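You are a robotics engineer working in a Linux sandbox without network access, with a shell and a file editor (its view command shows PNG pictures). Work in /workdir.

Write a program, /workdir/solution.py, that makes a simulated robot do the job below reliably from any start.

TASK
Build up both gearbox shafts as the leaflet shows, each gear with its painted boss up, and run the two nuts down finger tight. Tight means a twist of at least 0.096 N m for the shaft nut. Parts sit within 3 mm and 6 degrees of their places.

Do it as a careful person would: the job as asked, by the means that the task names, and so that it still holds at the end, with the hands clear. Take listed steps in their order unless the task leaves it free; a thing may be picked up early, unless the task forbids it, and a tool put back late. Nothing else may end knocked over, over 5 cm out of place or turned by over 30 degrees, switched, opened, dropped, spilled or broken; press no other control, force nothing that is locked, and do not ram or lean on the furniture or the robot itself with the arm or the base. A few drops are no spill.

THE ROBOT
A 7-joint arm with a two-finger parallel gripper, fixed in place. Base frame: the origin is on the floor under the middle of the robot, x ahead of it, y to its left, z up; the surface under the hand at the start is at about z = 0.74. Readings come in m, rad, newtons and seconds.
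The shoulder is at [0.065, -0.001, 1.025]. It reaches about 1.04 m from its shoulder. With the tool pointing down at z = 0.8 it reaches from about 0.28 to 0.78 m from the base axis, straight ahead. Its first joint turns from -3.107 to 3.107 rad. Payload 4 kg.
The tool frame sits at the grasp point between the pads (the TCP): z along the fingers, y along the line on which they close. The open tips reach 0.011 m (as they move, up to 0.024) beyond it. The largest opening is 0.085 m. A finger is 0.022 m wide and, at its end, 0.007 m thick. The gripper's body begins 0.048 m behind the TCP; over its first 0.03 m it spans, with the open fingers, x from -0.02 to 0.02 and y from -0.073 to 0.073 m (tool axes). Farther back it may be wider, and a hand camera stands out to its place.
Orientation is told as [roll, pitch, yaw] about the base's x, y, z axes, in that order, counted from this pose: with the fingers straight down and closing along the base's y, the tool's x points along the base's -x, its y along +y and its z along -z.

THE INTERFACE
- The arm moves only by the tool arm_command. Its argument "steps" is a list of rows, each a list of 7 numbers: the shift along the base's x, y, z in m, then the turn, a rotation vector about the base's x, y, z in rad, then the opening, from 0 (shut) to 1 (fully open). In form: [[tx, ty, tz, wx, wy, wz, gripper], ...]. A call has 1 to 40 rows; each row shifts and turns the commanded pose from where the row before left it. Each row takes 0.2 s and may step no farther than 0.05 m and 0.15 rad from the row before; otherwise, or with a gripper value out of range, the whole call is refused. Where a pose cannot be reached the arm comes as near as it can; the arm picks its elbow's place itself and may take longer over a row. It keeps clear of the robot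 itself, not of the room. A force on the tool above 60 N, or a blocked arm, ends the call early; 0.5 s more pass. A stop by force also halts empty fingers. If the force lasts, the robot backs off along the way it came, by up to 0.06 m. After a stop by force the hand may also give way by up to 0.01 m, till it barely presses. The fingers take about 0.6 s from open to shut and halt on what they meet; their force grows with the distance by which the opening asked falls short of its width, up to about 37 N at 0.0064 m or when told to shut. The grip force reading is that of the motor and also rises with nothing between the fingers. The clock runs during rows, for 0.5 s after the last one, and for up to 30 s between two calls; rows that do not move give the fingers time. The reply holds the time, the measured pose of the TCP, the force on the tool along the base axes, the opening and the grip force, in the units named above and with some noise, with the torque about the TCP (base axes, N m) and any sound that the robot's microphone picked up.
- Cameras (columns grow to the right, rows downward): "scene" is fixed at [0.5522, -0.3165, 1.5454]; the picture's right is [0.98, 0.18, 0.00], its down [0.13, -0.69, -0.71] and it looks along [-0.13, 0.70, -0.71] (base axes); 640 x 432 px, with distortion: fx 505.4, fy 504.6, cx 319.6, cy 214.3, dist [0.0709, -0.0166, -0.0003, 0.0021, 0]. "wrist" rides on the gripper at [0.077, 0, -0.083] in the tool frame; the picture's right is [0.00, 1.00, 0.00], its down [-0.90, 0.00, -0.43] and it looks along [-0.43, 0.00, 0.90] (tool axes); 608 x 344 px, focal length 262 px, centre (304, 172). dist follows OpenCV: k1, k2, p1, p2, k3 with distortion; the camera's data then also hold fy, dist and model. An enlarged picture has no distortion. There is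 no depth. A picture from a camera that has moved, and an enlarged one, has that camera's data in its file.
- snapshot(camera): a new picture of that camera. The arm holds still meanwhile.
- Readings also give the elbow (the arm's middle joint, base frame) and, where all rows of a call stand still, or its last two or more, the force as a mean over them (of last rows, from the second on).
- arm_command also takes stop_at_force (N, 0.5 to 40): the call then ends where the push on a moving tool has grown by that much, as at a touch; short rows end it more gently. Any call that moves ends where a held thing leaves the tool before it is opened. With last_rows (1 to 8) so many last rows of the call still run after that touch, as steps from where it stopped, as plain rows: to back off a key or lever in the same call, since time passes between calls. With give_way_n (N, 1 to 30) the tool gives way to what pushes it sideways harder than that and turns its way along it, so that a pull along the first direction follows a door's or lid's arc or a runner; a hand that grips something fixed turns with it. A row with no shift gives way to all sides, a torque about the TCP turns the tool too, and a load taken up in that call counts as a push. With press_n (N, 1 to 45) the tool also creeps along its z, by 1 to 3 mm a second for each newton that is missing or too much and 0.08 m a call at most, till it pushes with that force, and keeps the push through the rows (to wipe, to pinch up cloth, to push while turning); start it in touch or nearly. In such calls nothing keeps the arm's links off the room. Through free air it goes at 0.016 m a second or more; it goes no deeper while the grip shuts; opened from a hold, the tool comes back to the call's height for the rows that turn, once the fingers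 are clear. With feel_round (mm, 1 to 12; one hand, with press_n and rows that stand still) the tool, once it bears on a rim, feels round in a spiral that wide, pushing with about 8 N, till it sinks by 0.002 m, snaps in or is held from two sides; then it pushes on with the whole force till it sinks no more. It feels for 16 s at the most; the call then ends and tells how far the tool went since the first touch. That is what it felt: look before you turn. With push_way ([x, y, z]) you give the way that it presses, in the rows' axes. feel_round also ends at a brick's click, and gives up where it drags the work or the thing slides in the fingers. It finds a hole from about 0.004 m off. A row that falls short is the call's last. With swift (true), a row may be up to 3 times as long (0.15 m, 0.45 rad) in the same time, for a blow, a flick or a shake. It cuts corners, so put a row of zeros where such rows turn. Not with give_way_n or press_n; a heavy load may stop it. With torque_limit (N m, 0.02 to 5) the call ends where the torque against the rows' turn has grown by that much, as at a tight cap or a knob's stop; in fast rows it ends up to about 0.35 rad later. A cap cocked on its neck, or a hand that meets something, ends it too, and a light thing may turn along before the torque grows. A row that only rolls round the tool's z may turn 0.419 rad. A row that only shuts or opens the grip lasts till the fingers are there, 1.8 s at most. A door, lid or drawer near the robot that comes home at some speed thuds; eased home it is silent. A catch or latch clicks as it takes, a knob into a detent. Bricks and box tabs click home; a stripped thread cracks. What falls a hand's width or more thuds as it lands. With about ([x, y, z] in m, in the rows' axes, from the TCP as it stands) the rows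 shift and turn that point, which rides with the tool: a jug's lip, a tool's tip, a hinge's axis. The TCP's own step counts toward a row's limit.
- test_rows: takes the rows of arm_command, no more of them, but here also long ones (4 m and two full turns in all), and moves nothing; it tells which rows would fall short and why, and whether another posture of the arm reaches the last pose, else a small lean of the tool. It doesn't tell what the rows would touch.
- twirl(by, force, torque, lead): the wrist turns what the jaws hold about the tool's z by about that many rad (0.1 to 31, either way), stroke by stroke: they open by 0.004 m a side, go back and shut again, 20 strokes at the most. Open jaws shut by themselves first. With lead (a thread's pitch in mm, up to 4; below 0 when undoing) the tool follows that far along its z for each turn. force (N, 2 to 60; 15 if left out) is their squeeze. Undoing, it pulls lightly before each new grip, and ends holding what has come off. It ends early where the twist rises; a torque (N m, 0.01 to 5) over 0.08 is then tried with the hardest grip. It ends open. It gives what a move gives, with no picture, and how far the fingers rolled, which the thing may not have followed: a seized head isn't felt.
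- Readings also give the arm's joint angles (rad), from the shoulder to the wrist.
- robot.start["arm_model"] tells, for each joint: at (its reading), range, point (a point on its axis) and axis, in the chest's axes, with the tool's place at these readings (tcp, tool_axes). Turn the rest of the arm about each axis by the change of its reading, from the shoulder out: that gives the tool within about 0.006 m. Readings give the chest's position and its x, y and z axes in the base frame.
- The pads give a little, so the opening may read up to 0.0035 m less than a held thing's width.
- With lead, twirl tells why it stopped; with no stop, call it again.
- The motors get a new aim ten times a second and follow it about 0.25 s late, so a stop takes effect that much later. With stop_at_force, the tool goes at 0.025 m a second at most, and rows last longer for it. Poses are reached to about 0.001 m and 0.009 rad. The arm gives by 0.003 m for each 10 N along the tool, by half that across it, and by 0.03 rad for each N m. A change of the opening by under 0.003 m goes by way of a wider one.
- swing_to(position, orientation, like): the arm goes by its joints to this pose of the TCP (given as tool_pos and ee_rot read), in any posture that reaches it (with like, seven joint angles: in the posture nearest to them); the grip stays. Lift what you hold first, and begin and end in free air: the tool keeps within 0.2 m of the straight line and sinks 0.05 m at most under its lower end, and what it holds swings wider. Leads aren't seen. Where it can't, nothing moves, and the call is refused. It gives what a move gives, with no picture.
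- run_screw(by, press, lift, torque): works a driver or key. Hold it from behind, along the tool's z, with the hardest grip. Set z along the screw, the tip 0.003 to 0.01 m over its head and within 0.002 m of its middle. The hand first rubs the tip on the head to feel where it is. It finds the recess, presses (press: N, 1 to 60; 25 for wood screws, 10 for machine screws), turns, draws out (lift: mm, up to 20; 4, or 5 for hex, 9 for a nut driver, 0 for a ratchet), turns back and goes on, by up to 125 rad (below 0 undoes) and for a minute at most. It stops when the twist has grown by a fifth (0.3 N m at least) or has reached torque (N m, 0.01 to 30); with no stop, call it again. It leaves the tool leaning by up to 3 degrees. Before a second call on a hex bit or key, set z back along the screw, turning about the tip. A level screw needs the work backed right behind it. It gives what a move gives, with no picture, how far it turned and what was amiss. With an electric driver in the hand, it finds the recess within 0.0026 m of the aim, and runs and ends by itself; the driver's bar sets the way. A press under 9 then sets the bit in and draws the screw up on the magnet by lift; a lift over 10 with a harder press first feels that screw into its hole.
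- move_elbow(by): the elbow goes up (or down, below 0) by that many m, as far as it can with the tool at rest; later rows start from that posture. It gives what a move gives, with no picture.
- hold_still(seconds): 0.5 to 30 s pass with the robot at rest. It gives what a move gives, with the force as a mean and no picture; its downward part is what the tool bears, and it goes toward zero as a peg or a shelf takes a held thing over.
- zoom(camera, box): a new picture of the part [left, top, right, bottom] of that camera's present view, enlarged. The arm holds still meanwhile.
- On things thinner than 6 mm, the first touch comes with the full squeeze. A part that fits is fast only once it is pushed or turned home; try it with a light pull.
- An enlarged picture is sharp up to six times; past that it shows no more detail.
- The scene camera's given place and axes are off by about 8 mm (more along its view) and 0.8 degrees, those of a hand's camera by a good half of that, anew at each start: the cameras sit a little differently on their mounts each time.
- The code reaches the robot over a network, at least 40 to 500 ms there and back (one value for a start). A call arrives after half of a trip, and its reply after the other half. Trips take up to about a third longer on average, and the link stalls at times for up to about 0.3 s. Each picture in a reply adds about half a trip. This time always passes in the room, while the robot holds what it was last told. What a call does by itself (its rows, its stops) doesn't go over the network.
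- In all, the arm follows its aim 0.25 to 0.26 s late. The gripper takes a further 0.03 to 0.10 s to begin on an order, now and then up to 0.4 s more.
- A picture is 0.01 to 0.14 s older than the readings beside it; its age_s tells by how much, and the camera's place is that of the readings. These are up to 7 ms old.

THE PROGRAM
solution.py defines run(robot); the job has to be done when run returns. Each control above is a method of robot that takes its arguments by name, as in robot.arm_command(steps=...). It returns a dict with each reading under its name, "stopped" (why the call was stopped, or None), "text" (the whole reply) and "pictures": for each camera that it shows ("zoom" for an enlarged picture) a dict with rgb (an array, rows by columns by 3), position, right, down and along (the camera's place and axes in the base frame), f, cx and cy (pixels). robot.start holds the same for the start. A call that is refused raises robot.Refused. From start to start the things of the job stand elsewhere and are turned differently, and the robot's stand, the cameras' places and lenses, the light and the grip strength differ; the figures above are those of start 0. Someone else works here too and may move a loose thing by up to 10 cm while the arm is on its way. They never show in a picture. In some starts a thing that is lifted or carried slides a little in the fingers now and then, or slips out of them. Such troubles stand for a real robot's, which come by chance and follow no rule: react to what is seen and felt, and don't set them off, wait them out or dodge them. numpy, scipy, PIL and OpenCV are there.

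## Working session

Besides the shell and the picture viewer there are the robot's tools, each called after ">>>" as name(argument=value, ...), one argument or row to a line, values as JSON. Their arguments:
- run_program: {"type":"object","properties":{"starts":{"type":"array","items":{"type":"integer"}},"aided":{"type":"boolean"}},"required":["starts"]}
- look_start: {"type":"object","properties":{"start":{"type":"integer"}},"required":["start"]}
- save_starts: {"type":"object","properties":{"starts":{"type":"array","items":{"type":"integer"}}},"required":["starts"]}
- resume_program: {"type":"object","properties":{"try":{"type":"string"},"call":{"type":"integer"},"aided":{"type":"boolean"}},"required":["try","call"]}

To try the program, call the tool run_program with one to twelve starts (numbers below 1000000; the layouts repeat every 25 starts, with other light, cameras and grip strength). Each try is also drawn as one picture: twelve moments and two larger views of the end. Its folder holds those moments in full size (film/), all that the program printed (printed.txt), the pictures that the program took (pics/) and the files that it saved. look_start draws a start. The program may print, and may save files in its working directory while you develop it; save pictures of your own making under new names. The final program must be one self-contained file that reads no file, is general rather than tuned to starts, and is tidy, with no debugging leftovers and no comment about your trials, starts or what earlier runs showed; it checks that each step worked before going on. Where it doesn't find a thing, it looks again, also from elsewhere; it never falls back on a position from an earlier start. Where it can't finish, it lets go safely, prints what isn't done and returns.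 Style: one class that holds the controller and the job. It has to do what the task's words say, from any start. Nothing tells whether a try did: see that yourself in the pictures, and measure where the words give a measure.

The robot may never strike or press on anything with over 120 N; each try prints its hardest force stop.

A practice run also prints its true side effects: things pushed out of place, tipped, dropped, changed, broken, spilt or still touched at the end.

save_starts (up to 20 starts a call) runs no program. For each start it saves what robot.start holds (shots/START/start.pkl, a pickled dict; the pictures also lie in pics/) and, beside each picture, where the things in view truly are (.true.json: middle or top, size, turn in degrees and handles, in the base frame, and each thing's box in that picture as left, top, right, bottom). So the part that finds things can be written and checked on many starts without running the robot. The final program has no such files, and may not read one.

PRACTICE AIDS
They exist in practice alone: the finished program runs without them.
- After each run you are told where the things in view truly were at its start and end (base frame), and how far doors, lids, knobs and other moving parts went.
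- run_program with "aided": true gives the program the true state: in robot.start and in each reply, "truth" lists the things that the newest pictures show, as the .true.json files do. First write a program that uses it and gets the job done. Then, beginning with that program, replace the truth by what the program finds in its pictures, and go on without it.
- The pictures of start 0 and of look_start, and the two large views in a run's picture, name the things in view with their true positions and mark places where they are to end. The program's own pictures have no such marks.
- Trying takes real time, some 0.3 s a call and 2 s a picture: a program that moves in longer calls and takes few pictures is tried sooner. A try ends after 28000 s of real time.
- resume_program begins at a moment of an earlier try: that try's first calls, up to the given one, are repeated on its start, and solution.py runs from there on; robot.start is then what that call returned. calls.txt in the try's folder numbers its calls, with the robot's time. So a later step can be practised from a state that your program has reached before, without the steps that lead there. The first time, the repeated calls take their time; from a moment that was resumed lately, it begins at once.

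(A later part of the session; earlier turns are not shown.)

```bash
cd /workdir && cat src/50_parts* src/60_room*
```

```text
    # ------------------------------------------------------------------ seeing the parts
    # A part's pose is the middle of its top and its axes; the z axis points out of that top.

    def ring_colours(self, view, pos, rot, radii, count=180):
        """The picture's colours on circles round a part's axis: radius by angle by colour."""
        ring = self.circle(1.0, 0.0, count)[:, :3] @ rot.T
        return self.sample(view.smooth, self.project(view, pos + np.asarray(radii)[:, None, None] * ring))

    def hue_of(self, colours):
        """Hue in degrees, saturation and brightness of the median of some colours."""
        colour = np.median(colours.reshape(-1, 3), axis=0) / self.white / 255
        hue, saturation, value = cv2.cvtColor(colour[None, None].astype(np.float32), cv2.COLOR_RGB2HSV)[0, 0]
        return self.wrap(hue - 140, 360) + 140, saturation, value

    def rim_peaks(self, view, rims, middle, half):
        """Points level with middle round which the picture has edges on the given circles."""
        cell = max(0.0005, np.linalg.norm(middle - view.eye) / view.f)
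        grid = self.level_grid(middle, half, cell, middle[2])
        pixels = self.project(view, grid)
        field = self.edge_field(self.sample(view.smooth, pixels), 0.5) * self.inside(view, pixels)[..., None]
        x, y, _ = np.moveaxis(self.level_grid((0, 0), max(rims) + 0.003, cell, 0), 2, 0)
        bands = [np.exp(-((np.hypot(x, y) - rim) / max(0.0006, 0.7 * cell)) ** 2) for rim in rims]
        pattern = sum(band / band.sum() for band in bands) / len(rims) * np.exp(2j * np.arctan2(y, x))
        score = cv2.filter2D(field[..., 0], -1, pattern.real) + cv2.filter2D(field[..., 1], -1, pattern.imag)
        width = 2 * round(0.01 / cell) + 1
        peaks = np.argwhere((score > 0.55) & (score == cv2.dilate(score, np.ones((width, width), np.uint8))))
        return [(score[row, column], grid[row, column]) for row, column in peaks]

    def outline_of(self, view, kind, pos, rot):
        """The edges of a part that the camera can see, in the part's own axes."""
        eye = rot.T @ (view.eye - pos)
        rims = [self.circle(rim, -kind.chamfer, 60) for rim in kind.rims]
        if kind is NUT:
            rims[-1] = self.polygon(self.circle(kind.radius, 0, 6)[:, :3] @ self.turn(UP * np.pi / 6), 0.001)
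        if kind.splined:
            rims.insert(0, self.polygon(np.array([self.turn(UP * n * np.pi / 3) @ [x, y, 0]
                                                  for n in range(6) for x, y in GROOVE]), 0.001))
        bore, wall = (rim - np.eye(6)[2] * (kind.height - 2 * kind.chamfer) for rim in (rims[0], rims[-1]))
        mouth = bore[:, :2] + (eye[:2] - bore[:, :2]) * kind.height / (eye[2] + kind.height)
        through = np.linalg.norm(mouth, axis=1) < np.linalg.norm(bore[:, :2], axis=1).min() - 0.0005
        facing = (self.unit(wall[:, :2]) * self.unit(eye - wall[:, :3])[:, :2]).sum(1) > 0.3
        outline = np.vstack([*rims, bore[through], wall[facing & (kind.teeth == 0)]])
        return outline[self.in_sight(view.eye, outline[:, :3] @ rot.T + pos, self.shaft_posts())]

    def best_pose(self, view, kind, pos, rots, shifts, blur):
        """Of some turns and shifts of a part, those that put it best on the picture's edges: score, pos, rot."""
        field = self.edge_field(view.smooth, blur * view.f / np.linalg.norm(pos - view.eye))
        scores = np.array([self.agreement(view, field, self.placed(self.outline_of(view, kind, pos, rot), pos, rot),
                                          shifts) for rot in rots])
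        turn, shift = np.unravel_index(scores.argmax(), scores.shape)
        return scores.max(), pos + shifts[shift], rots[turn]

    def fit_part(self, view, kind, pos, rot, windows, play):
        """Fits a part's pose to the edges near it; play is how far its height and its tilt may give."""
        keyed = kind.splined or kind is NUT
        if keyed:
            rots = rot @ self.turn(np.outer(np.radians(np.arange(-30, 30, 2)), UP))
            rot = self.best_pose(view, kind, pos, rots, np.zeros((1, 3)), 0.0002)[2]
        outline, scale = self.outline_of(view, kind, pos, rot), np.linalg.norm(pos - view.eye) / view.f
        spread, x = np.array([0.02, 0.02, play[0], play[1], play[1], 0.5]), np.zeros(6)

        def pose(x):
            return pos + rot @ x[:3], rot @ self.turn([x[3], x[4], 0]) @ self.turn(UP * x[5] * keyed)

        def misses(x):
            return ((self.project(view, self.placed(outline, *pose(x))[:, :3]) - pixels) * normal).sum(1) * scale

        for window in windows:
            pixels, normal, found = self.edges(view, self.placed(outline, *pose(x)), window)
            sigma = max(window / 3, 0.4 * scale)
            x = least_squares(lambda x: np.r_[misses(x) * found / sigma, np.repeat(x / spread, 10)], x,
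                              loss="cauchy", x_scale=spread).x
        return *pose(x), np.mean(found & (np.abs(misses(x)) < max(0.0004, scale)))

    def has_colour(self, view, kind, pos, rot):
        hue, saturation, _ = self.hue_of(self.ring_colours(view, pos, rot, np.linspace(*kind.face, 3)))
        return saturation < 0.2 if kind.hue is None else saturation > 0.1 and kind.hue[0] < hue < kind.hue[1]

    def looks_like(self, view, kind, pos, rot):
        """Whether the colour, the shade and the teeth of what lies at a pose are those of this kind of part."""
        if not self.has_colour(view, kind, pos, rot):
            return False
        if kind.hue is None:
            face, around = (self.hue_of(self.ring_colours(view, pos, rot, radii))[2]
                            for radii in (np.linspace(*kind.face, 3), kind.radius + np.array([0.008, 0.012])))
            return face < 0.9 * around
        gear = kind if kind.teeth else KINDS["yellow gear"]
        shade = self.ring_colours(view, pos - rot[:, 2] * (gear.height - gear.shoulder), rot,
                                  (gear.radius - 0.0022,), 256)[0].mean(1)
        toothed = np.linalg.norm(np.fft.rfft(shade)[gear.teeth - 3:gear.teeth + 4]) / 256 > 0.04 * shade.mean()
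        return toothed == bool(kind.teeth) or kind is NUT

    def spot_parts(self, view, middle, half, kinds=None):
        """The parts that lie the right way up on the table in a picture."""
        found = []
        for kind in kinds or KINDS.values():
            level = np.array([*middle[:2], self.table + kind.height - kind.chamfer])
            for score, pos in self.rim_peaks(view, kind.rims, level, half):
                pos = pos + UP * kind.chamfer
                rim = self.circle(max(kind.radius, 0.028), 0, 12)[:, :3] + pos
                if self.inside(view, self.project(view, rim)).all() and self.on_table(view, pos) \
                        and self.looks_like(view, kind, pos, np.eye(3)):
                    pos, rot, fit = self.fit_part(view, kind, pos, np.eye(3), (0.001, 0.0006), (1e-5, 1e-4))
                    found.append(Record(kind=kind, pos=pos, rot=rot, score=score, fit=fit))
        parts = []
        for part in sorted(found, key=lambda part: -part.score - 20 * part.kind.radius):
            if part.score + part.fit > 1.3 \
                    and all(np.linalg.norm(part.pos - other.pos) > other.kind.radius + 0.008 for other in parts):
                parts.append(part)
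        return parts

    def on_table(self, view, pos):
        """Whether the camera's line to a point passes the leaflet and ends beside the plate."""
        sight = pos + np.linspace(0, 1, 40)[:, None] * (view.eye - pos)
        beside = (np.abs((pos - self.plate.pos) @ self.plate.rot)[:2] > PLATE_HALF).any()
        return beside and self.to_leaflet(sight).min() > 0

    def to_leaflet(self, points):
        """Distances to the wedge that the card and its foot take up."""
        x, y, z = np.moveaxis((points - self.leaflet.pos) @ self.leaflet.rot, -1, 0)
        top = self.leaflet_points([(1, 1)])[0]
        front = (z - LEAFLET_FOOT) * np.sin(LEAFLET_LEAN) - y * np.cos(LEAFLET_LEAN)
        return np.max([np.abs(x) - top[0], y - top[1] - 0.03, z - top[2], front, -y - 0.003], axis=0)

    # ------------------------------------------------------------------ keeping clear

    @staticmethod
    def fingertip(gap):
        """How far the pads reach beyond the TCP; they swing on links as they close."""
        return np.sqrt(0.0572 ** 2 - (gap / 2 - 0.0049) ** 2) - 0.0325

    def hand_shape(self, gap):
        """Points on the skin of the hand, in the tool's axes."""
        gap = round(gap, 3)
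        if gap not in self.shapes:
            pad, tip, points = gap / 2, self.fingertip(gap), []
            for low, high, spacing in (((-0.011, pad, tip - 0.02), (0.011, pad + 0.0075, tip), 0.004),
                                       ((-0.014, pad, tip - 0.038), (0.014, pad + 0.018, tip - 0.018), 0.007),
                                       ((-0.02, pad + 0.002, -0.048), (0.02, pad + 0.031, tip - 0.036), 0.008),
                                       ((-0.02, 0, -0.078), (0.02, 0.073, -0.048), 0.007),
                                       ((0.06, 0, -0.115), (0.10, 0.018, -0.07), 0.01),
                                       ((-0.065, 0, -0.125), (-0.035, 0.018, -0.08), 0.01),
                                       ((0.03, 0, -0.165), (0.078, 0.048, -0.13), 0.016)):
                box = np.stack(np.meshgrid(*[np.linspace(a, b, round((b - a) / spacing) + 1)
                                             for a, b in zip(low, high)]), axis=-1).reshape(-1, 3)
                box = box[(np.isclose(box, low) | np.isclose(box, high)).any(1)]
                points += [box, box * [1, -1, 1]]
            points += [self.circle(0.04 if z > -0.11 else 0.048, z, 24)[:, :3] for z in np.arange(-0.078, -0.33, -0.015)]
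            points += [self.circle(0.03, -0.078, 24)[:, :3]]
            self.shapes[gap] = np.vstack(points)
        return self.shapes[gap]

    def posts(self, without=None):
        """What stands on the table, as upright cylinders: x, y, radius, top."""
        rows = [(*self.on_plate(x, y, 0)[:2], 0.009, self.table + 0.022)
                for x in (-0.115, 0.115) for y in (-0.028, 0.028)]
        for shaft, top in SHAFT_TOP.items():
            rows += [(*self.on_shaft(shaft, 0)[:2], radius, self.table + height)
                     for radius, height in ((0.023, COLLAR_TOP), (0.010, top - 0.030), (0.0075, top))]
        for part in self.loose + sum(self.stacks.values(), []):
            kind = part.kind
            if part is not without:
                rows.append((*part.pos[:2], kind.grip if kind.teeth else kind.radius, part.pos[2]))
                rows.append((*part.pos[:2], kind.radius, part.pos[2] - kind.height + kind.shoulder))
        return np.array(rows)

    def lowest(self, rot, gap, front=1.0):
        """The height over the TCP of the hand's lowest point, leaving out what lies beyond front."""
        points = self.hand_shape(gap)
        return (points[points[:, 2] < front] @ rot[2]).min()

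    def clearance(self, pos, rot, gap, posts, load=None):
        """The least distance of the hand, and of points that it carries, to what stands on the table."""
        points = self.hand_shape(gap) if load is None else np.vstack([self.hand_shape(gap), load])
        points = points @ rot.T + pos
        least = min(self.to_leaflet(points).min() - 0.012, pos[2] + self.lowest(rot, gap, -0.03) - self.table, 0.05)
        points = points[points[:, 2] < posts[:, 3].max() + 0.05]
        if len(points):
            posts = posts[np.linalg.norm(posts[:, :2] - pos[:2], axis=1) < 0.3]
            beside = np.linalg.norm(points[:, None, :2] - posts[:, :2], axis=2) - posts[:, 2]
            plate = np.abs((points - self.plate.pos) @ self.plate.rot) - [*PLATE_HALF, PLATE_TOP]
            least = min(least, np.maximum(beside, points[:, 2:] - posts[:, 3]).min(initial=1), plate.max(1).min())
        return least

    def hull_of(self, kind):
        """Points round a part, in its own axes."""
        rings = [(share * kind.radius, -kind.height) for share in (0.3, 0.65, 1)] + [(kind.grip, 0)]
        rings += [(kind.radius, kind.shoulder - kind.height)]
        return np.vstack([self.circle(radius, z, 20)[:, :3] for radius, z in rings])

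    def load(self):
        return self.hull_of(self.held.kind) @ self.held.rot.T + self.held.pos if self.held else None

    def raised(self, pos, rot, level):
        """A pose lifted to a level, and drawn in or pushed out as far as the arm needs for that."""
        outward = self.turn(UP * self.bearing_of(pos))[:, 0]
        places = (pos + UP * max(0.0, level - pos[2]) + outward * shift
                  for shift in sorted(np.arange(-0.2, 0.1, 0.01), key=abs))
        return next((place for place in places if self.in_reach(place, rot)), pos), rot

    def travel(self, pos, rot):
        """Goes to a pose by the lowest way that keeps the hand and its load clear of everything."""
        joints = self.reading["joint angles"]
        if joints[5] < -0.1 or abs(joints[6] - self.spin_of(self.pos, self.rot)) > 1.3:
            self.debug('STRAIGHTEN', joints)
            self.back_off()
            self.swing_over(self.bearing_of(self.pos))
        posts, load, start, end = self.posts(), self.load(), (self.pos, self.rot), (pos, rot)
        gap = self.reading["finger_gap"]
        wanted = min(0.015, *(self.clearance(*pose, gap, posts, load) - 0.001 for pose in (start, end)))
        for level in self.table + np.arange(0.0, 0.42, 0.04):
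            stops = [start] + [self.raised(*pose, level) for pose in (start, end) if pose[0][2] < level - 0.005] + [end]
            way = (pose for a, b in zip(stops, stops[1:]) for pose in self.between(a, b, np.linspace(0, 1, 3 + int(
                np.linalg.norm(b[0] - a[0]) / 0.015 + abs(self.spin_of(*b) - self.spin_of(*a)) / 0.15))))
            if all(self.clearance(*pose, gap, posts, load) > wanted for pose in way):
                break
        else:
            raise Setback("there is no free way for the hand")
        for stop in stops[1:]:
            stopped = self.move(*stop)
            if stopped:
                raise Setback(f"a move ended early: {stopped}")

    def go_and_look(self, point, distance, radius, spin=0.0, off_axis=0.3):
        """Takes a picture of a point from a place that is in reach and clear, with the hand as upright as may be."""
        posts = self.posts()
        for more, lean in product(np.arange(0, 0.2, 0.03), np.arange(0, 1.0, 0.05)):
            rot = self.hand(point, spin, lean)
            pos = self.aim_camera(point, rot, distance + more, off_axis)
            if self.comfortable(pos, rot) and self.clearance(pos, rot, self.gap, posts, self.load()) > 0.015:
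                self.travel(pos, rot)
                return self.look(point, radius)
        raise Setback("there is no place to look from")
```

```bash
cd /workdir && cat src/70_pick* src/75_stray*
```

```text
    # ------------------------------------------------------------------ fetching a part

    def still_loose(self, kind):
        built = sum(part.kind is kind for stack in self.stacks.values() for part in stack)
        return sum(name == kind.name for name, _ in STEPS) - built

    def missing(self, kind):
        return self.still_loose(kind) > sum(part.kind is kind for part in self.loose)

    def forget(self, part):
        self.loose = [other for other in self.loose if other is not part]

    def note_parts(self, view, middle, half):
        """Brings the list of loose parts up to date with a picture; returns those that it shows."""
        seen = self.spot_parts(view, middle, half, [kind for kind in KINDS.values() if self.still_loose(kind)])
        older = [old for old in self.loose
                 if all(np.linalg.norm(old.pos - new.pos) > 0.8 * new.kind.radius for new in seen)]
        for kind in KINDS.values():
            fresh = [part for part in seen if part.kind is kind]
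            same = [part for part in older if part.kind is kind]
            if fresh and same and len(fresh) + len(same) > self.still_loose(kind):
                moved = min(same, key=lambda old: min(np.linalg.norm(old.pos - new.pos) for new in fresh))
                older = [part for part in older if part is not moved]
        self.loose = older + seen
        return seen

    def survey(self, wanted, spin=0.0):
        """Looks over the table, patch by patch, until all the wanted kinds of part have shown."""
        for x, y in ((-0.33, 0.1), (-0.33, -0.11), (0, -0.14), (0, 0.12), (0.33, 0.14), (0.33, -0.1)):
            if not any(self.missing(kind) for kind in wanted):
                return
            middle = self.on_plate(x, y, 0.01)
            view = self.go_and_look(middle, 0.40, 0.16, spin)
            self.note_parts(view, middle, 0.33)
            if len(wanted) == 1 and self.missing(*wanted):
                self.rescue(*wanted, self.odd_spot(view, *wanted, middle, 0.33), spin)

    def grip_pose(self, part, yaw, lean):
        """The tool's pose with the pads round a part, leaning about the line on which they close."""
        kind = part.kind
        rot = self.turn(UP * yaw) @ self.turn([0, lean, 0]) @ FINGERS_DOWN
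        low_side = -np.sign(rot[2, 0])
        across = 0.007 * min(1.0, abs(lean) / 0.35)
        height = max(kind.shoulder, kind.height - 0.012) + 0.002 + (0.011 - across) * abs(np.sin(lean))
        return part.pos + UP * (height - kind.height) - rot @ [low_side * across, 0, self.fingertip(2 * kind.grip)], rot

    def plan_grip(self, part):
        """The most upright grip on a part that is in reach and has room: yaw, lean and the opening before it."""
        posts, width, best = self.posts(without=part), 2 * part.kind.grip, (-np.inf, None)
        yaws = np.arange(24) * np.pi / 12
        if part.kind is NUT:
            yaws = self.turn_vector(part.rot)[2] + np.pi / 2 + np.arange(6) * np.pi / 3
        for lean in sorted(np.arange(-8, 9) * 0.1, key=abs):
            if best[0] > 0.01 - 0.02 * abs(lean):
                break
            for yaw in yaws:
                pos, rot = self.grip_pose(part, yaw, lean)
                if self.in_reach(pos, rot) and self.in_reach(pos + UP * 0.05, rot):
                    for gap in (width + 0.014, width + 0.008):
                        room = self.clearance(pos, rot, gap, posts)
                        merit = min(room, 0.01) - 0.02 * abs(lean) - 0.0005 * abs(self.spin_of(pos, rot)) \
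                            - 0.3 * (width + 0.014 - gap)
                        if room > 0.002 and merit > best[0] and self.comfortable(pos, rot):
                            best = (merit, (yaw, lean, gap))
        if best[1] is None:
            raise Setback(f"the {part.kind.name} cannot be reached")
        return best[1]

    def locate(self, kind, near):
        """Looks down on a part of this kind, the one nearest to a point, wherever it lies by now."""
        for spin in (0.0, 0.0, 0.0, 1.5, 1.5, -1.5):
            if not any(part.kind is kind for part in self.loose):
                self.survey([kind], spin)
            known = [part for part in self.loose if part.kind is kind]
            if known:
                part = min(known, key=lambda part: np.linalg.norm(part.pos - near))
                view = self.go_and_look(part.pos, 0.31, 0.13, spin)
                self.forget(part)
                seen = [new for new in self.note_parts(view, part.pos, 0.22) if new.kind is kind]
                if self.missing(kind) and self.rescue(kind, self.odd_spot(view, kind, part.pos, 0.22), spin):
                    near = self.pos
                elif seen:
                    return min(seen, key=lambda new: np.linalg.norm(new.pos - part.pos))
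        raise Setback(f"the {kind.name} was not found")

    def reach_round(self, part):
        """Brings the open fingers round a part, after a last look at it from close by."""
        kind = part.kind
        yaw, lean, self.gap = self.plan_grip(part)
        pos, rot = self.grip_pose(part, yaw, lean)
        self.travel(pos + UP * 0.05, rot)
        view = self.look(part.pos, kind.radius + 0.022)
        shifts = self.level_grid((0, 0), 0.004, 0.0004, 0).reshape(-1, 3)
        score, at, axes = self.best_pose(view, kind, part.pos, [part.rot], shifts, 0.0003)
        at, axes, fit = self.fit_part(view, kind, at, axes, (0.001, 0.0006), (1e-5, 1e-4))
        self.debug('close', kind.name, round(score, 2), round(fit, 2), ((at - part.pos) * 1000).round(1), np.round([yaw, lean, self.gap], 3))
        if score + fit < 1.1:
            raise Setback(f"the {kind.name} is no longer where it was")
        part.pos, part.rot = at, axes
        if kind is NUT:
            yaw += self.wrap(self.turn_vector(part.rot)[2] + np.pi / 2 - yaw, np.pi / 3)
        pos, rot = self.grip_pose(part, yaw, lean)
        if self.settle(pos + UP * 0.022, rot) or self.move(pos, rot, stop_at_force=4):
            raise Setback(f"the fingers did not get round the {kind.name}")

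    def grasp(self, part):
        kind = part.kind
        self.reach_round(part)
        self.set_gap(2 * kind.grip - 0.010)
        if abs(self.reading["finger_gap"] + 0.001 - 2 * kind.grip) > 0.003:
            raise Setback(f"the fingers did not close on the {kind.name}")
        self.forget(part)
        self.held = Record(kind=kind, pos=self.rot.T @ (part.pos - self.pos) * [1, 0, 1], rot=self.rot.T @ part.rot)

    def fetch(self, kind, near):
        """Picks up a loose part. One that has twice escaped the fingers may not lie as it seems from above.
        A nut has to sit square in the hand, so a far one is first set down nearer."""
        part = self.locate(kind, near)
        self.fumbles += 1
        if self.fumbles > 2:
            self.fumbles = 0
            self.forget(part)
            self.rescue(kind, part.pos)
            part = self.locate(kind, self.pos)
        self.grasp(part)
        self.fumbles = 0
        self.move(self.pos + UP * 0.05)
        if kind is NUT and abs(self.held.rot[2, 2]) < np.cos(0.08):
            self.put_down()
            self.grasp(self.locate(kind, self.pos))
            self.move(self.pos + UP * 0.05)

    def measure_held(self):
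        """Sees how the part sits between the pads, as it may have slid."""
        kind, pos, rot = self.held.kind, self.pos + self.rot @ self.held.pos, self.rot @ self.held.rot
        view = self.look(pos, kind.grip + 0.01)
        shifts = self.level_grid((0, 0), 0.008, 0.0005, 0).reshape(-1, 3)[:, [0, 2, 1]] @ self.rot.T
        rots = self.turn(np.outer(np.arange(-0.3, 0.31, 0.05), self.rot[:, 1])) @ rot
        score, pos, rot = self.best_pose(view, kind, pos, rots, shifts, 0.0003)
        pos, rot, fit = self.fit_part(view, kind, pos, rot, (0.001, 0.0006, 0.0004), (0.02, 0.3))
        self.debug('held', kind.name, round(score, 2), round(fit, 2), ((self.rot.T @ (pos - self.pos) - self.held.pos) * 1000).round(1), np.degrees(self.turn_vector(self.rot.T @ rot @ self.held.rot.T)).round(1))
        if fit < 0.7:
            raise Setback(f"the {kind.name} does not sit well in the fingers")
        self.held.pos, self.held.rot = self.rot.T @ (pos - self.pos), self.rot.T @ rot

    def underside(self):
        """The middle of the held part's lower face."""
        return self.pos + self.rot @ (self.held.pos - self.held.rot[:, 2] * self.held.kind.height)

    def holding_at(self, point, yaw):
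        """The tool's pose that holds the part upright with the middle of its underside at a point."""
        rot = self.turn(UP * yaw) @ self.held.rot.T
        return point + UP * self.held.kind.height - rot @ self.held.pos, rot

    def shift_by(self, way, force):
        """Moves straight up or down, giving way to the sides; returns how far it ends above its goal."""
        goal, count = self.pos[2] + way, int(abs(way) / 0.004) + 1
        self.command([np.eye(6)[2] * way / count] * count, stop_at_force=force, give_way_n=2)
        self.debug('shift', round(way, 4), round(self.pos[2] - goal, 4), ((self.underside() - self.plate.pos) @ self.plate.rot * 1000).round(1), self.reading['wrist_force'], bool(self.reading['stopped']))
        return self.pos[2] - goal

    def shift_to(self, height, force):
        return self.shift_by(self.table + height - self.underside()[2], force)

    def release(self):
        self.held = None
        self.set_gap(min(FULL_GAP, self.reading["finger_gap"] + 0.011))

    def bare_spots(self, kind):
        """Places on the table with room for a part, where an upright hand reaches it; the nearest first."""
        posts, room = self.posts(), kind.radius + 0.025
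        spots = [self.on_plate(x, y, 0) for x in np.arange(-0.34, 0.35, 0.02) for y in np.arange(-0.14, 0.15, 0.02)
                 if max(abs(x) - PLATE_HALF[0], abs(y) - PLATE_HALF[1]) > room]
        return sorted((spot for spot in spots if self.in_reach(spot + UP * 0.12, self.hand(spot, 0.0))
                       and (np.linalg.norm(posts[:, :2] - spot[:2], axis=1) - posts[:, 2]).min() > room),
                      key=lambda spot: np.linalg.norm(spot - self.pos))

    def resting_poses(self):
        """Poses of the tool that rest the held part on the table: level, else about to fall level, else on its rim."""
        kind, axis, load, posts = self.held.kind, self.held.rot[:, 2], self.load(), self.posts()
        slant, gap = np.arctan2(axis[0], -axis[2]), min(FULL_GAP, self.reading["finger_gap"] + 0.011)
        for tilt in (0.0, 0.15, 0.3, 0.45, 0.6, 0.75, np.pi / 2):
            leaning = self.turn([0, slant - np.copysign(tilt, slant), 0]) @ FINGERS_DOWN
            height = -(load @ leaning[2]).min()
            if height + self.lowest(leaning, self.reading["finger_gap"]) < 0.0005:
                continue
            for spot in self.bare_spots(kind):
                rots = self.turn(np.outer(np.arange(12) * np.pi / 6, UP)) @ leaning
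                for rot in sorted(rots, key=lambda rot: abs(self.spin_of(spot, rot))):
                    pos = spot + UP * height - rot @ load.mean(0) * [1, 1, 0]
                    if self.in_reach(pos, rot) and self.clearance(pos, rot, gap, posts) > 0.003 \
                            and self.comfortable(pos, rot) and self.comfortable(pos + UP * 0.06, rot):
                        yield spot, pos, rot
                        break

    def put_down(self):
        """Sets the held part on a bare spot of the table."""
        kind = self.held.kind
        for _, (spot, pos, rot) in zip(range(3), self.resting_poses()):
            self.debug('put down', ((spot - self.plate.pos) @ self.plate.rot).round(2), 'lean', np.arccos(-rot[2, 2]).round(2), 'tilt', np.arccos((rot @ self.held.rot)[2, 2]).round(2))
            self.travel(pos + UP * 0.05, rot)
            self.settle(pos + UP * 0.015, rot)
            arrived = self.move(pos, rot, stop_at_force=4) is None or self.pos[2] < pos[2] + 0.008
            if arrived:
                self.release()
                self.loose.append(Record(kind=kind, pos=spot + UP * kind.height, rot=np.eye(3)))
            self.move(pos + UP * 0.06)
            if arrived:
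                return
        raise Setback(f"there is no room to set the {kind.name} down")

    # ------------------------------------------------------------------ a part that has tumbled

    def odd_spot(self, view, kind, middle, half):
        """Where on the table a picture shows something of a part's size that is not accounted for, if anywhere."""
        cell, (pos, rot) = 0.0015, view.tool
        grid = self.level_grid(middle, half, cell, self.table)
        pixels, sight = self.project(view, grid), (view.eye - grid) / (view.eye[2] - self.table)
        fingers = self.project(view, pos + rot @ [0.013, 0, self.fingertip(view.gap)])[1]
        seen = self.inside(view, pixels) & (pixels[..., 1] < fingers)
        red, green, blue = np.moveaxis(np.log(self.sample(view.smooth, pixels) / self.white + 4), 2, 0)
        tint, warm = np.dstack([(red - blue) / 0.17, (red - green) / 0.085, red / 0.9]), seen & (red > blue + 0.1)
        wood = seen & (np.abs(tint - np.median(tint[warm], axis=0)).max(2) < 1)
        top = cv2.convexHull(cv2.findNonZero(cv2.morphologyEx(np.uint8(wood), cv2.MORPH_OPEN, np.ones((9, 9)))))
        x, y, _ = np.moveaxis((grid + sight * PLATE_TOP - self.plate.pos) @ self.plate.rot, 2, 0)
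        paint = (blue > red + 0.25) & (green > red + 0.1) & (blue < green + 0.7)
        letters = (np.abs(x) < PLATE_HALF[0]) & (y > LETTERING[0]) & (y < LETTERING[1]) & (blue > np.median(blue[warm]))
        odd = (cv2.fillConvexPoly(np.zeros(seen.shape, np.uint8), top, 1) > 0) & ~(wood | paint | letters) \
            & self.in_sight(view.eye, grid, self.posts(), 0.003) & (self.to_leaflet(grid) > 0.003)
        out = np.linalg.norm(self.level_grid((0, 0), kind.radius + 0.008, cell, 0), axis=2) - kind.radius
        area = cv2.filter2D(np.float32(cv2.medianBlur(np.uint8(odd), 3)), -1, np.clip((0.008 - out) / 0.012, 0, 1))
        peak = np.unravel_index(area.argmax(), area.shape)
        self.debug('odd', kind.name, round(area[peak] * cell ** 2 / (2 * kind.radius * kind.height), 2), ((grid[peak] - self.plate.pos) @ self.plate.rot).round(3))
        return grid[peak] + 0.018 * sight[peak] if area[peak] * cell ** 2 > kind.radius * kind.height else None

    def solid_outline(self, kind, eye):
        """The edges of a part that show from any point, both in the part's own axes. Teeth are taken as a drum
        with edges along it on its side, and with edges along its radii on its faces."""
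        step = kind.shoulder - kind.height
        drums = [(kind.grip, step, 0.0), (kind.radius - 0.002, -kind.height, step)][:2 if kind.teeth else 1]
        below = (0.0085, 0.0105) if kind.splined else (0.0105, 0.0115) if kind.teeth else kind.rims[:-1]
        edges = [self.circle(rim, z, 16) for z, rims in ((0, kind.rims[:-1]), (-kind.height, below)) for rim in rims]
        for radius, low, high in drums:
            if kind is NUT:
                sides = self.circle(kind.radius, 0, 6)[:, :3] @ self.turn(UP * np.pi / 6)
                edges += [self.polygon(sides + UP * z, 0.004) for z in (low, high)]
            elif radius > kind.grip:
                sides = self.circle(kind.radius, 0, 16)[:, :3]
                ring = self.circle(radius, np.clip(eye[2], low, high), 32)[:, :3]
                edges += [np.hstack([ring, self.unit(ring * [1, 1, 0])]), self.circle(kind.radius + 0.0005, ring[0, 2], 16)]
            else:
                grazing = np.arccos(min(1.0, radius / np.hypot(*eye[:2])))
                sides = self.turn(np.outer([-grazing, grazing], UP)) @ self.unit(eye * [1, 1, 0]) * radius
                edges += [self.circle(radius, z, 32) for z in (low, high)]
            edges += [np.hstack([sides + UP * z, np.tile(UP, (len(sides), 1))]) for z in np.arange(low + 0.002, high, 0.004)]
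        outline = np.vstack(edges)
        rays = outline[:, None, :3] + self.unit(eye - outline[:, :3])[:, None] * np.geomspace(0.002, 0.05, 10)[:, None]
        out, z = np.linalg.norm(rays[..., :2], axis=2), rays[..., 2]
        hidden = sum((out < radius - 0.0002) & (z > low + 0.0002) & (z < high - 0.0002) for radius, low, high in drums)
        return outline[~hidden.any(1)]

    def solid_scores(self, views, fields, kind, middle, rot, shifts):
        """How well a part lies along the edges of several pictures, for each shift of it."""
        pos, posts, total, count = middle + rot[:, 2] * kind.height / 2, self.shaft_posts(), np.zeros(len(shifts)), 60
        for view, field in zip(views, fields):
            outline = self.placed(self.solid_outline(kind, rot.T @ (view.eye - pos)), pos, rot)
            outline = outline[self.in_sight(view.eye, outline[:, :3], posts)]
            if len(outline):
                total += self.agreement(view, field, outline, shifts) * len(outline)
                count += len(outline)
        return total / count

    def any_pose(self, views, kind, point):
        """The pose of a part near a point, whichever way up, that best explains some pictures; None if none does."""
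        hull = self.hull_of(kind) + UP * kind.height / 2
        rots = Rotation.from_euler("ZYZ", [(2.4 * n, np.arccos(z), spin) for n, z in enumerate(np.linspace(1, -1, 150))
                                           for spin in ((0, 0.35, 0.7) if kind is NUT else (0,)) if kind.teeth or z > 0])
        poses = [(0, np.array([*point[:2], self.table + 0.012 - (hull @ rot[2]).min()]), rot) for rot in rots.as_matrix()]
        for blur, steps, swing, keep in ((0.002, 4, 0, 16), (0.0012, 2, 0.12, 6), (0.0008, 2, 0.07, 3), (0.0005, 2, 0.035, 1)):
            fields = [self.edge_field(view.smooth, 0.7 * blur * view.f / np.linalg.norm(point - view.eye)) for view in views]
            shifts = 1.5 * blur * np.array(list(product(range(-steps, steps + 1), repeat=3)))
            turns = self.turn(np.unique(np.array(list(product((-swing, 0, swing), repeat=3))) * [1, 1, kind is NUT], axis=0))
            for n, (_, middle, rot) in enumerate(poses):
                scores = np.array([self.solid_scores(views, fields, kind, middle, rot @ turn, shifts) for turn in turns])
                turn, shift = np.unravel_index(scores.argmax(), scores.shape)
                poses[n] = (scores.max(), middle + shifts[shift], rot @ turns[turn])
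            poses = sorted(poses, key=lambda pose: -pose[0])[:keep]
        score, middle, rot = poses[0]
        self.debug('pose', kind.name, round(score, 2), middle.round(4), ((middle - self.plate.pos) @ self.plate.rot).round(3), 'tilt', np.degrees(np.arccos(rot[2, 2])).round())
        if score > (0.21 if kind.teeth else 0.33):
            return Record(kind=kind, pos=middle + rot[:, 2] * kind.height / 2, rot=rot)
        return None

    def stray_grips(self, part):
        """Grips across a part's widest band, with their merit: much of the band on the pads, little turning left."""
        kind, axis, band = part.kind, part.rot[:, 2], part.kind.shoulder or part.kind.height
        hub, tip = part.pos - axis * (kind.height - band / 2), self.fingertip(2 * kind.radius)
        line = np.linspace(-band / 2, band / 2, 15)[:, None] * axis
        level = self.turn(UP * np.arctan2(axis[1], axis[0]))[:, 1]
        for closing in self.turn(np.outer(np.arange(24) * np.pi / 12, axis)) @ level:
            down = self.unit(closing * closing[2] - UP) if abs(closing[2]) < 0.55 else None
            for lean in np.arange(-1.0, 1.05, 0.1) if down is not None else ():
                rot = np.column_stack([np.cross(closing, down), closing, down]) @ self.turn([0, lean, 0])
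                facing = -rot[:, 2] @ axis
                slant = np.arccos(np.clip(facing if kind.teeth else abs(facing), -1, 1))
                floor = self.table + 0.002 - self.lowest(rot, 2 * kind.radius)
                for across, depth in product((0, -0.007, 0.007), (0.007, 0.004, 0.001, -0.002)):
                    pos = hub - rot @ [across, 0, tip - depth]
                    x, _, z = ((hub + line - pos) @ rot).T
                    touch = band * np.mean((np.abs(x) < 0.010) & (z < tip - 0.001))
                    if touch > 0.003 and pos[2] > floor:
                        merit = min(touch, 0.01) / 0.02 - max(slant, 0.5) + 10 * depth
                        yield merit - 0.1 * (abs(lean) + abs(closing[2])), pos, rot, -down

    def stray_grip(self, part):
        """The best of those grips that has room and is in reach, with the side from which to come; or None."""
        posts = self.posts()
        for _, pos, rot, back in sorted(self.stray_grips(part), key=lambda grip: -grip[0]):
            if self.in_reach(pos, rot) and self.clearance(pos, rot, self.gap, posts) > 0.002 \
                    and all(self.comfortable(pos + back * way, rot)
                            and self.clearance(pos + back * way, rot, self.gap, posts) > 0.002 for way in (0.01, 0.035, 0.06)):
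                self.debug('grip', round(_, 2), 'lean', np.arccos(-rot[2, 2]).round(2), 'slant', np.arccos(-rot[:, 2] @ part.rot[:, 2]).round(2))
                return pos, rot, back
        return None

    def right(self, part):
        """Picks a part up as it lies and sets it down on the bare table, the right way up or on the way there."""
        kind = part.kind
        self.gap = min(FULL_GAP, 2 * kind.radius + 0.012)
        grip = self.stray_grip(part)
        if grip is None:
            raise Setback(f"the {kind.name} lies where it cannot be gripped")
        pos, rot, back = grip
        self.travel(pos + back * (0.03 + kind.radius), rot)
        if self.move(pos, rot, stop_at_force=4) and self.pos[2] > pos[2] + 0.004:
            raise Setback(f"the fingers did not get round the {kind.name}")
        top, axes = part.pos, part.rot
        if not kind.teeth and self.rot[:, 2] @ axes[:, 2] > 0:
            top, axes = top - axes[:, 2] * kind.height, axes @ FINGERS_DOWN
        self.set_gap(2 * (kind.radius if kind.teeth else kind.grip) - 0.011)
        self.held = Record(kind=kind, pos=self.rot.T @ (top - self.pos), rot=self.rot.T @ axes)
        self.check_grip()
        self.move(self.pos + back * 0.05)
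        self.put_down()

    def rescue(self, kind, point, spin=0.0):
        """Looks at a point from three sides and, if a part of this kind lies there, rights it."""
        if point is None:
            return False
        self.gap = FULL_GAP
        part = self.any_pose([self.go_and_look(point, 0.21, kind.radius + 0.025, self.wrap(spin + side), 0.55)
                              for side in (2.1, 0.0, -2.1)], kind, point)
        if part:
            self.right(part)
        return bool(part)
```

```bash
cd /workdir && cat src/80_fit* src/85_job* src/99_run* && cat dev/dbg.py dev/full.py dev/e14.py
```

```text
    # ------------------------------------------------------------------ putting a part on its shaft

    def seat_of(self, shaft):
        return COLLAR_TOP + sum(part.kind.height for part in self.stacks[shaft])

    def above_seat(self, part, shaft):
        return part.pos[2] - part.kind.height - self.table - self.seat_of(shaft)

    def lowest_hold(self, shaft, yaw):
        """How far down a shaft the hand can take the part before the shaft's end would meet the palm."""
        posts, seat = self.posts(), self.seat_of(shaft)
        for height in np.arange(seat, SHAFT_TOP[shaft], 0.002):
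            pos, rot = self.holding_at(self.on_shaft(shaft, height), yaw)
            if self.in_reach(pos, rot) and self.clearance(pos, rot, self.gap + 0.016, posts) > 0.0015:
                return height + 0.003 * (height > seat)
        return np.inf

    def effort_at(self, shaft, yaw):
        """How ill it suits the arm to take the held part down a shaft at this turn, in metres of height."""
        over = self.holding_at(self.on_shaft(shaft, SHAFT_TOP[shaft] + 0.02), yaw)
        height = self.lowest_hold(shaft, yaw) if self.in_reach(*over) else np.inf
        if height > SHAFT_TOP[shaft]:
            return np.inf
        awkward = not (self.comfortable(*over) and self.comfortable(*self.holding_at(self.on_shaft(shaft, height), yaw)))
        return height + 0.001 * abs(self.spin_of(*over)) + 0.02 * awkward

    def thread_on(self, shaft, yaw, deepest):
        """Lines the held part up over a shaft and lowers it; where it catches, it is lifted and lined up anew."""
        top = SHAFT_TOP[shaft]
        for last in (False, False, True):
            self.travel(*self.holding_at(self.on_shaft(shaft, top + 0.02), yaw))
            self.measure_held()
            if self.settle(*self.holding_at(self.on_shaft(shaft, top + 0.003), yaw)):
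                break
            goal = np.clip(self.lowest_hold(shaft, yaw), deepest, top - 0.006)
            if self.shift_to(goal, 10) < 0.003 or last and self.underside()[2] < self.table + top - 0.01:
                return
            self.shift_to(top + 0.015, 20)
        raise Setback(f"the {self.held.kind.name} does not go onto its shaft")

    def slide_on(self, shaft):
        """Takes the held part down its shaft, a splined one with its grooves on the splines, and lets it go."""
        kind = self.held.kind
        yaws = self.turn_vector(self.plate.rot)[2] + np.arange(0, 2 * np.pi, np.pi / (3 if kind.splined else 6))
        effort, yaw = min((self.effort_at(shaft, yaw), yaw) for yaw in yaws)
        if effort == np.inf:
            raise Setback(f"the hand cannot bring the {kind.name} to its shaft")
        self.thread_on(shaft, yaw, self.seat_of(shaft))
        self.release()

    def about_part(self):
        return [float(v) for v in self.underside() - self.pos]

    def ease_down(self, part, shaft):
        """Frees a part that hangs on the way down its shaft, by turning it to and fro under a light push."""
        self.grasp(part)
        yaw = self.turn_vector(self.rot @ self.held.rot)[2]
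        start = self.underside()[2]
        for step in (0.03, -0.03, -0.03, 0.03):
            if start - self.underside()[2] < 0.004:
                self.command([np.eye(6)[5] * step] * 10, press_n=3, torque_limit=0.2, about=self.about_part())
        self.shift_to(min(self.lowest_hold(shaft, yaw), self.underside()[2] - self.table), 10)
        self.release()

    def spot_on_shaft(self, kind, shaft):
        """The part of this kind that is on a shaft above those already built, if one is."""
        top, seat = SHAFT_TOP[shaft], self.seat_of(shaft)
        over, seated = self.on_shaft(shaft, top + 0.045), self.on_shaft(shaft, seat + kind.height)
        self.back_off()
        spin = np.clip(self.spin_of(self.pos, self.rot), -2.7, 2.7)
        for spin in (spin, spin - np.copysign(2.0, spin)):
            rot = self.hand(over, spin)
            self.travel(over + 0.035 * rot[:, 0], rot)
            view = self.look((seated + self.on_shaft(shaft, top)) / 2, 0.045)
            turns = np.arange(6) * np.pi / 18 if kind is NUT else [0.0]
            score, pos, rot = self.best_pose(view, kind, seated, self.turn(np.outer(turns, UP)) @ self.plate.rot,
                                             np.outer(np.arange(-0.002, top - seat, 0.0005), UP), 0.0002)
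            pos, rot, fit = self.fit_part(view, kind, pos, rot, (0.001, 0.0006), (0.002, 0.02))
            self.debug('shaft', kind.name, round(score, 2), round(fit, 2), ((pos - seated) * 1000).round(1))
            if score + fit > 1.25 and self.has_colour(view, kind, pos, rot):
                return Record(kind=kind, pos=self.on_shaft(shaft, pos[2] - self.table),
                              rot=self.turn(UP * self.turn_vector(rot)[2]))
        return None

    def start_nut(self, shaft):
        """Sets the held nut on the thread, gives it most of a turn under a light push and lets it go."""
        yaw = self.turn_vector(self.hand(self.on_shaft(shaft, 0), 2.2) @ self.held.rot)[2]
        self.thread_on(shaft, yaw, SHAFT_TOP[shaft] - 0.006)
        self.command([np.eye(6)[5] * -0.15] * 30, press_n=5, torque_limit=0.15, about=self.about_part())
        self.debug('started', ((self.underside() - self.plate.pos) @ self.plate.rot * 1000).round(1), self.reading['wrist_force'], self.reading['stopped'])
        self.shift_by(0.001, 10)
        self.release()

    def twirl_nut(self, nut, by):
        """Turns a nut on its thread by so many radians at the most; returns whether it has come tight."""
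        self.reach_round(nut)
        self.take(self.robot.twirl(by=float(by), lead=float(1000 * THREAD_PITCH * np.sign(by)), torque=FINGER_TIGHT))
        tight = by > 0 and "torque asked for" in (self.reading["stopped"] or "")
        self.debug('twirl', by, self.reading['fingers rolled'], self.reading['stopped'], self.reading['wrist_force'], self.reading['joint angles'])
        self.set_gap(2 * NUT.grip + 0.014)
        self.back_off()
        self.unwind()
        self.debug('unwound', self.reading['joint angles'])
        return tight

    # ------------------------------------------------------------------ the job

    def back_off(self):
        """Rises straight up until the hand and its load are clear of the shafts and of what lies near."""
        if self.leaflet is None:
            return
        posts, gap = self.posts(), self.reading["finger_gap"]
        rise = max(0.0, self.table + 0.07 - self.pos[2])
        for shaft, top in SHAFT_TOP.items():
            if np.linalg.norm((self.on_shaft(shaft, 0) - self.pos)[:2]) < 0.04:
                lowest = self.underside()[2] if self.held else self.pos[2] - self.fingertip(gap)
                rise = max(rise, self.table + top + 0.02 - lowest)
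        while rise < 0.1 and self.clearance(self.pos + UP * rise, self.rot, gap, posts, self.load()) < 0.008:
            rise += 0.01
        if rise > 0.002:
            self.move(self.pos + UP * rise)

    def let_go(self):
        """Leaves the hand empty and in free air."""
        if self.held:
            self.back_off()
            self.put_down()
        else:
            self.set_gap(min(FULL_GAP, max(self.gap, self.reading["finger_gap"] + 0.008)))
            self.back_off()

    def persist(self, step, tries):
        """Repeats a step until it returns something; after a setback it begins again with an empty hand."""
        for _ in range(tries):
            try:
                if self.troubled:
                    self.let_go()
                    self.troubled = False
                result = step()
                if result:
                    return result
            except (Setback, self.robot.Refused) as setback:
                print(f"Setback: {setback}")
                self.troubled = True
        raise Setback("too many tries")

    def get_bearings(self):
        self.find_plate()
        self.calibrate()
        self.find_leaflet()
        self.survey(list(KINDS.values()))
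        return True

    def assemble(self, kind, shaft):
        """One step of the leaflet. Each round looks where the part is, and does what is left to do from there."""
        brought = tight = False

        def next_round():
            nonlocal brought, tight
            part = self.spot_on_shaft(kind, shaft) if brought else None
            if part is None:
                self.fetch(kind, self.on_shaft(shaft, 0))
                brought, tight = True, False
                (self.start_nut if kind is NUT else self.slide_on)(shaft)
            elif self.above_seat(part, shaft) < SEATED and (tight or kind is not NUT):
                return part
            elif kind is NUT:
                tight = self.twirl_nut(part, -2.0 if tight else 25.0)
            else:
                self.ease_down(part, shaft)
            return None

        part = self.persist(next_round, 14)
        self.stacks[shaft].append(part)
        self.loose = [other for other in self.loose if np.linalg.norm((other.pos - part.pos)[:2]) > 0.04]

    def run(self):
        left = list(STEPS)
        try:
            self.persist(self.get_bearings, 3)
            while left:
                self.assemble(KINDS[left[0][0]], left[0][1])
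                left.pop(0)
            print("Both shafts are built up and both nuts are finger tight.")
        except Setback:
            print("Not done: " + "; ".join(f"{name} on the {shaft} shaft" for name, shaft in left))
        try:
            self.persist(self.withdraw, 3)
        except Setback:
            print("The hand could not be taken clear.")

    def withdraw(self):
        self.move(*self.raised(self.pos, self.rot, self.table + 0.3))
        return True


def run(robot):
    GearboxJob(robot).run()
import pickle,copy,types,glob
np.set_printoptions(suppress=True,linewidth=200)
class Tap:
    def __init__(self,robot,n=0):
        self._r=robot; self.start=robot.start; self.Refused=robot.Refused; self.n=n; self.f=open('trace.txt','w'); self.states={}; self.job=None
    def __getattr__(self,name):
        def call(**k):
            if self.job: self.states[self.n]=self.job.state()
            self.n+=1
            r=getattr(self._r,name)(**k)
            a={x:y for x,y in k.items() if x not in('steps','like')}
            if 'steps' in k: s=np.array(k['steps']); a['rows']=len(s); a['sum']=(s[:,:6].sum(0)*[1000,1000,1000,1,1,1]).round(2).tolist(); a['g']=round(s[-1,6]*.085,4)
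            skip=('tool_pos','ee_rot','joint','elbow','chest','clock','wrist_','finger_','mean force','truth','truly')
            ex=' / '.join(l[:260] for l in r.get('text','').splitlines() if not l.startswith(skip))
            self.f.write(f"{self.n} t={r.get('clock')} [{self.job.tag if self.job else ''}] {name} {a} -> {r.get('tool_pos')} {r.get('ee_rot')} F{r.get('mean force',r.get('wrist_force'))} T{r.get('wrist_torque')} g{r.get('finger_gap')} {r.get('finger_force')} {ex if name not in('zoom','snapshot') else 'pic %d'%len(self.job.log)}\n"); self.f.flush()
            if 'truth' in r: self.truth=r['truth']
            return r
        return call
class Dev(GearboxJob):
    tag=''
    def __init__(self,robot,run=None,call=0):
        tap=Tap(robot,call); self.log=[]
        if run:
            S=pickle.load(open(f'/workdir/runs/{run}/state.pkl','rb')); tap.start=S['start']
        super().__init__(tap); tap.job=self
        if run:
            st=S['states'][call]
            for k,v in st.items(): setattr(self,k,v)
            for p in self.loose+sum(self.stacks.values(),[])+([self.held] if self.held else []): p.kind=KINDS[p.kind.name]
            if 'tool_pos' in robot.start: self.reading=robot.start
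    def debug(self,*a):
        self.robot.f.write('      # '+' '.join(str(x) for x in a)+'\n')
    def assemble(self,kind,shaft):
        self.tag=kind.name+' '+shaft[0]
        return super().assemble(kind,shaft)
    def let_go(self):
        self.debug('LET GO'); return super().let_go()
    def state(self):
        d={k:v for k,v in vars(self).items() if k not in('robot','log','shapes','reading','arm')}
        d['reading']={k:v for k,v in self.reading.items() if k not in('pictures','truth','text','arm_model')}
        return copy.deepcopy(d)
    def look(self,point=None,radius=None):
        v=super().look(point,radius)
        self.log.append(dict(tag=self.tag,pic=dict(rgb=v.rgb,f=v.f,cx=v.centre[0]+.5,cy=v.centre[1]+.5),tool=v.tool,gap=v.gap,point=point,truth=getattr(self.robot,'__dict__').get('truth'),held=copy.deepcopy(self.held),call=self.robot.n))
        return v
    def save(self):
        st={k:v for k,v in self.robot.start.items()}
        self.robot.states[self.robot.n]=self.state()
        pickle.dump(dict(start=st,mount=vars(self.mount),plate=vars(self.plate) if self.plate else None,extra=dict(leaflet=self.leaflet,white=self.white),states=self.robot.states),open('state.pkl','wb'))
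        pickle.dump(self.log,open('log.pkl','wb'))
def run(robot):
    j=Dev(robot)
    try: j.run()
    finally:
        print('clock',j.reading.get('clock'),'calls',j.robot.n); j.save()
class Butter(Dev):
    fuse=None; armed=False
    def assemble(self,kind,shaft):
        self.armed=True
        return super().assemble(kind,shaft)
    def grasp(self,part):
        super().grasp(part)
        if self.armed: self.armed=False; self.fuse=int(RNG.integers(8,36))
    def measure_held(self):
        self.fuse=None
        return super().measure_held()
    def command(self,rows,**o):
        if self.held and self.fuse is not None and not o:
            if len(rows)>self.fuse:
                n,self.fuse=self.fuse,None; rows=(list(rows)+[np.zeros(6)]*3)[:n+3]
                steps=[[*map(float,r),float(min(1,(self.gap+(.022 if i>=n else 0))/FULL_GAP))] for i,r in enumerate(rows)]
                self.take(self.robot.arm_command(steps=steps[:40]))
                self.debug('DROP',((self.pos-self.plate.pos)@self.plate.rot).round(3))
                return super().command([np.zeros(6)]*3)
            self.fuse-=len(rows)
        if not self.held: self.fuse=None
        return super().command(rows,**o)
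def run(robot):
    global RNG
    RNG=np.random.default_rng(int(robot.start['pictures']['wrist']['rgb'].sum()))
    j=Butter(robot)
    import builtins
    def p(*a):
        j.debug('PRINT',*a)
        if 'not in the fingers' not in a[0]: builtins.print(j.tag,*a)
    globals()['print']=p
    try: j.run()
    finally:
        builtins.print('clock',j.reading.get('clock'),'calls',j.robot.n); j.save()
```

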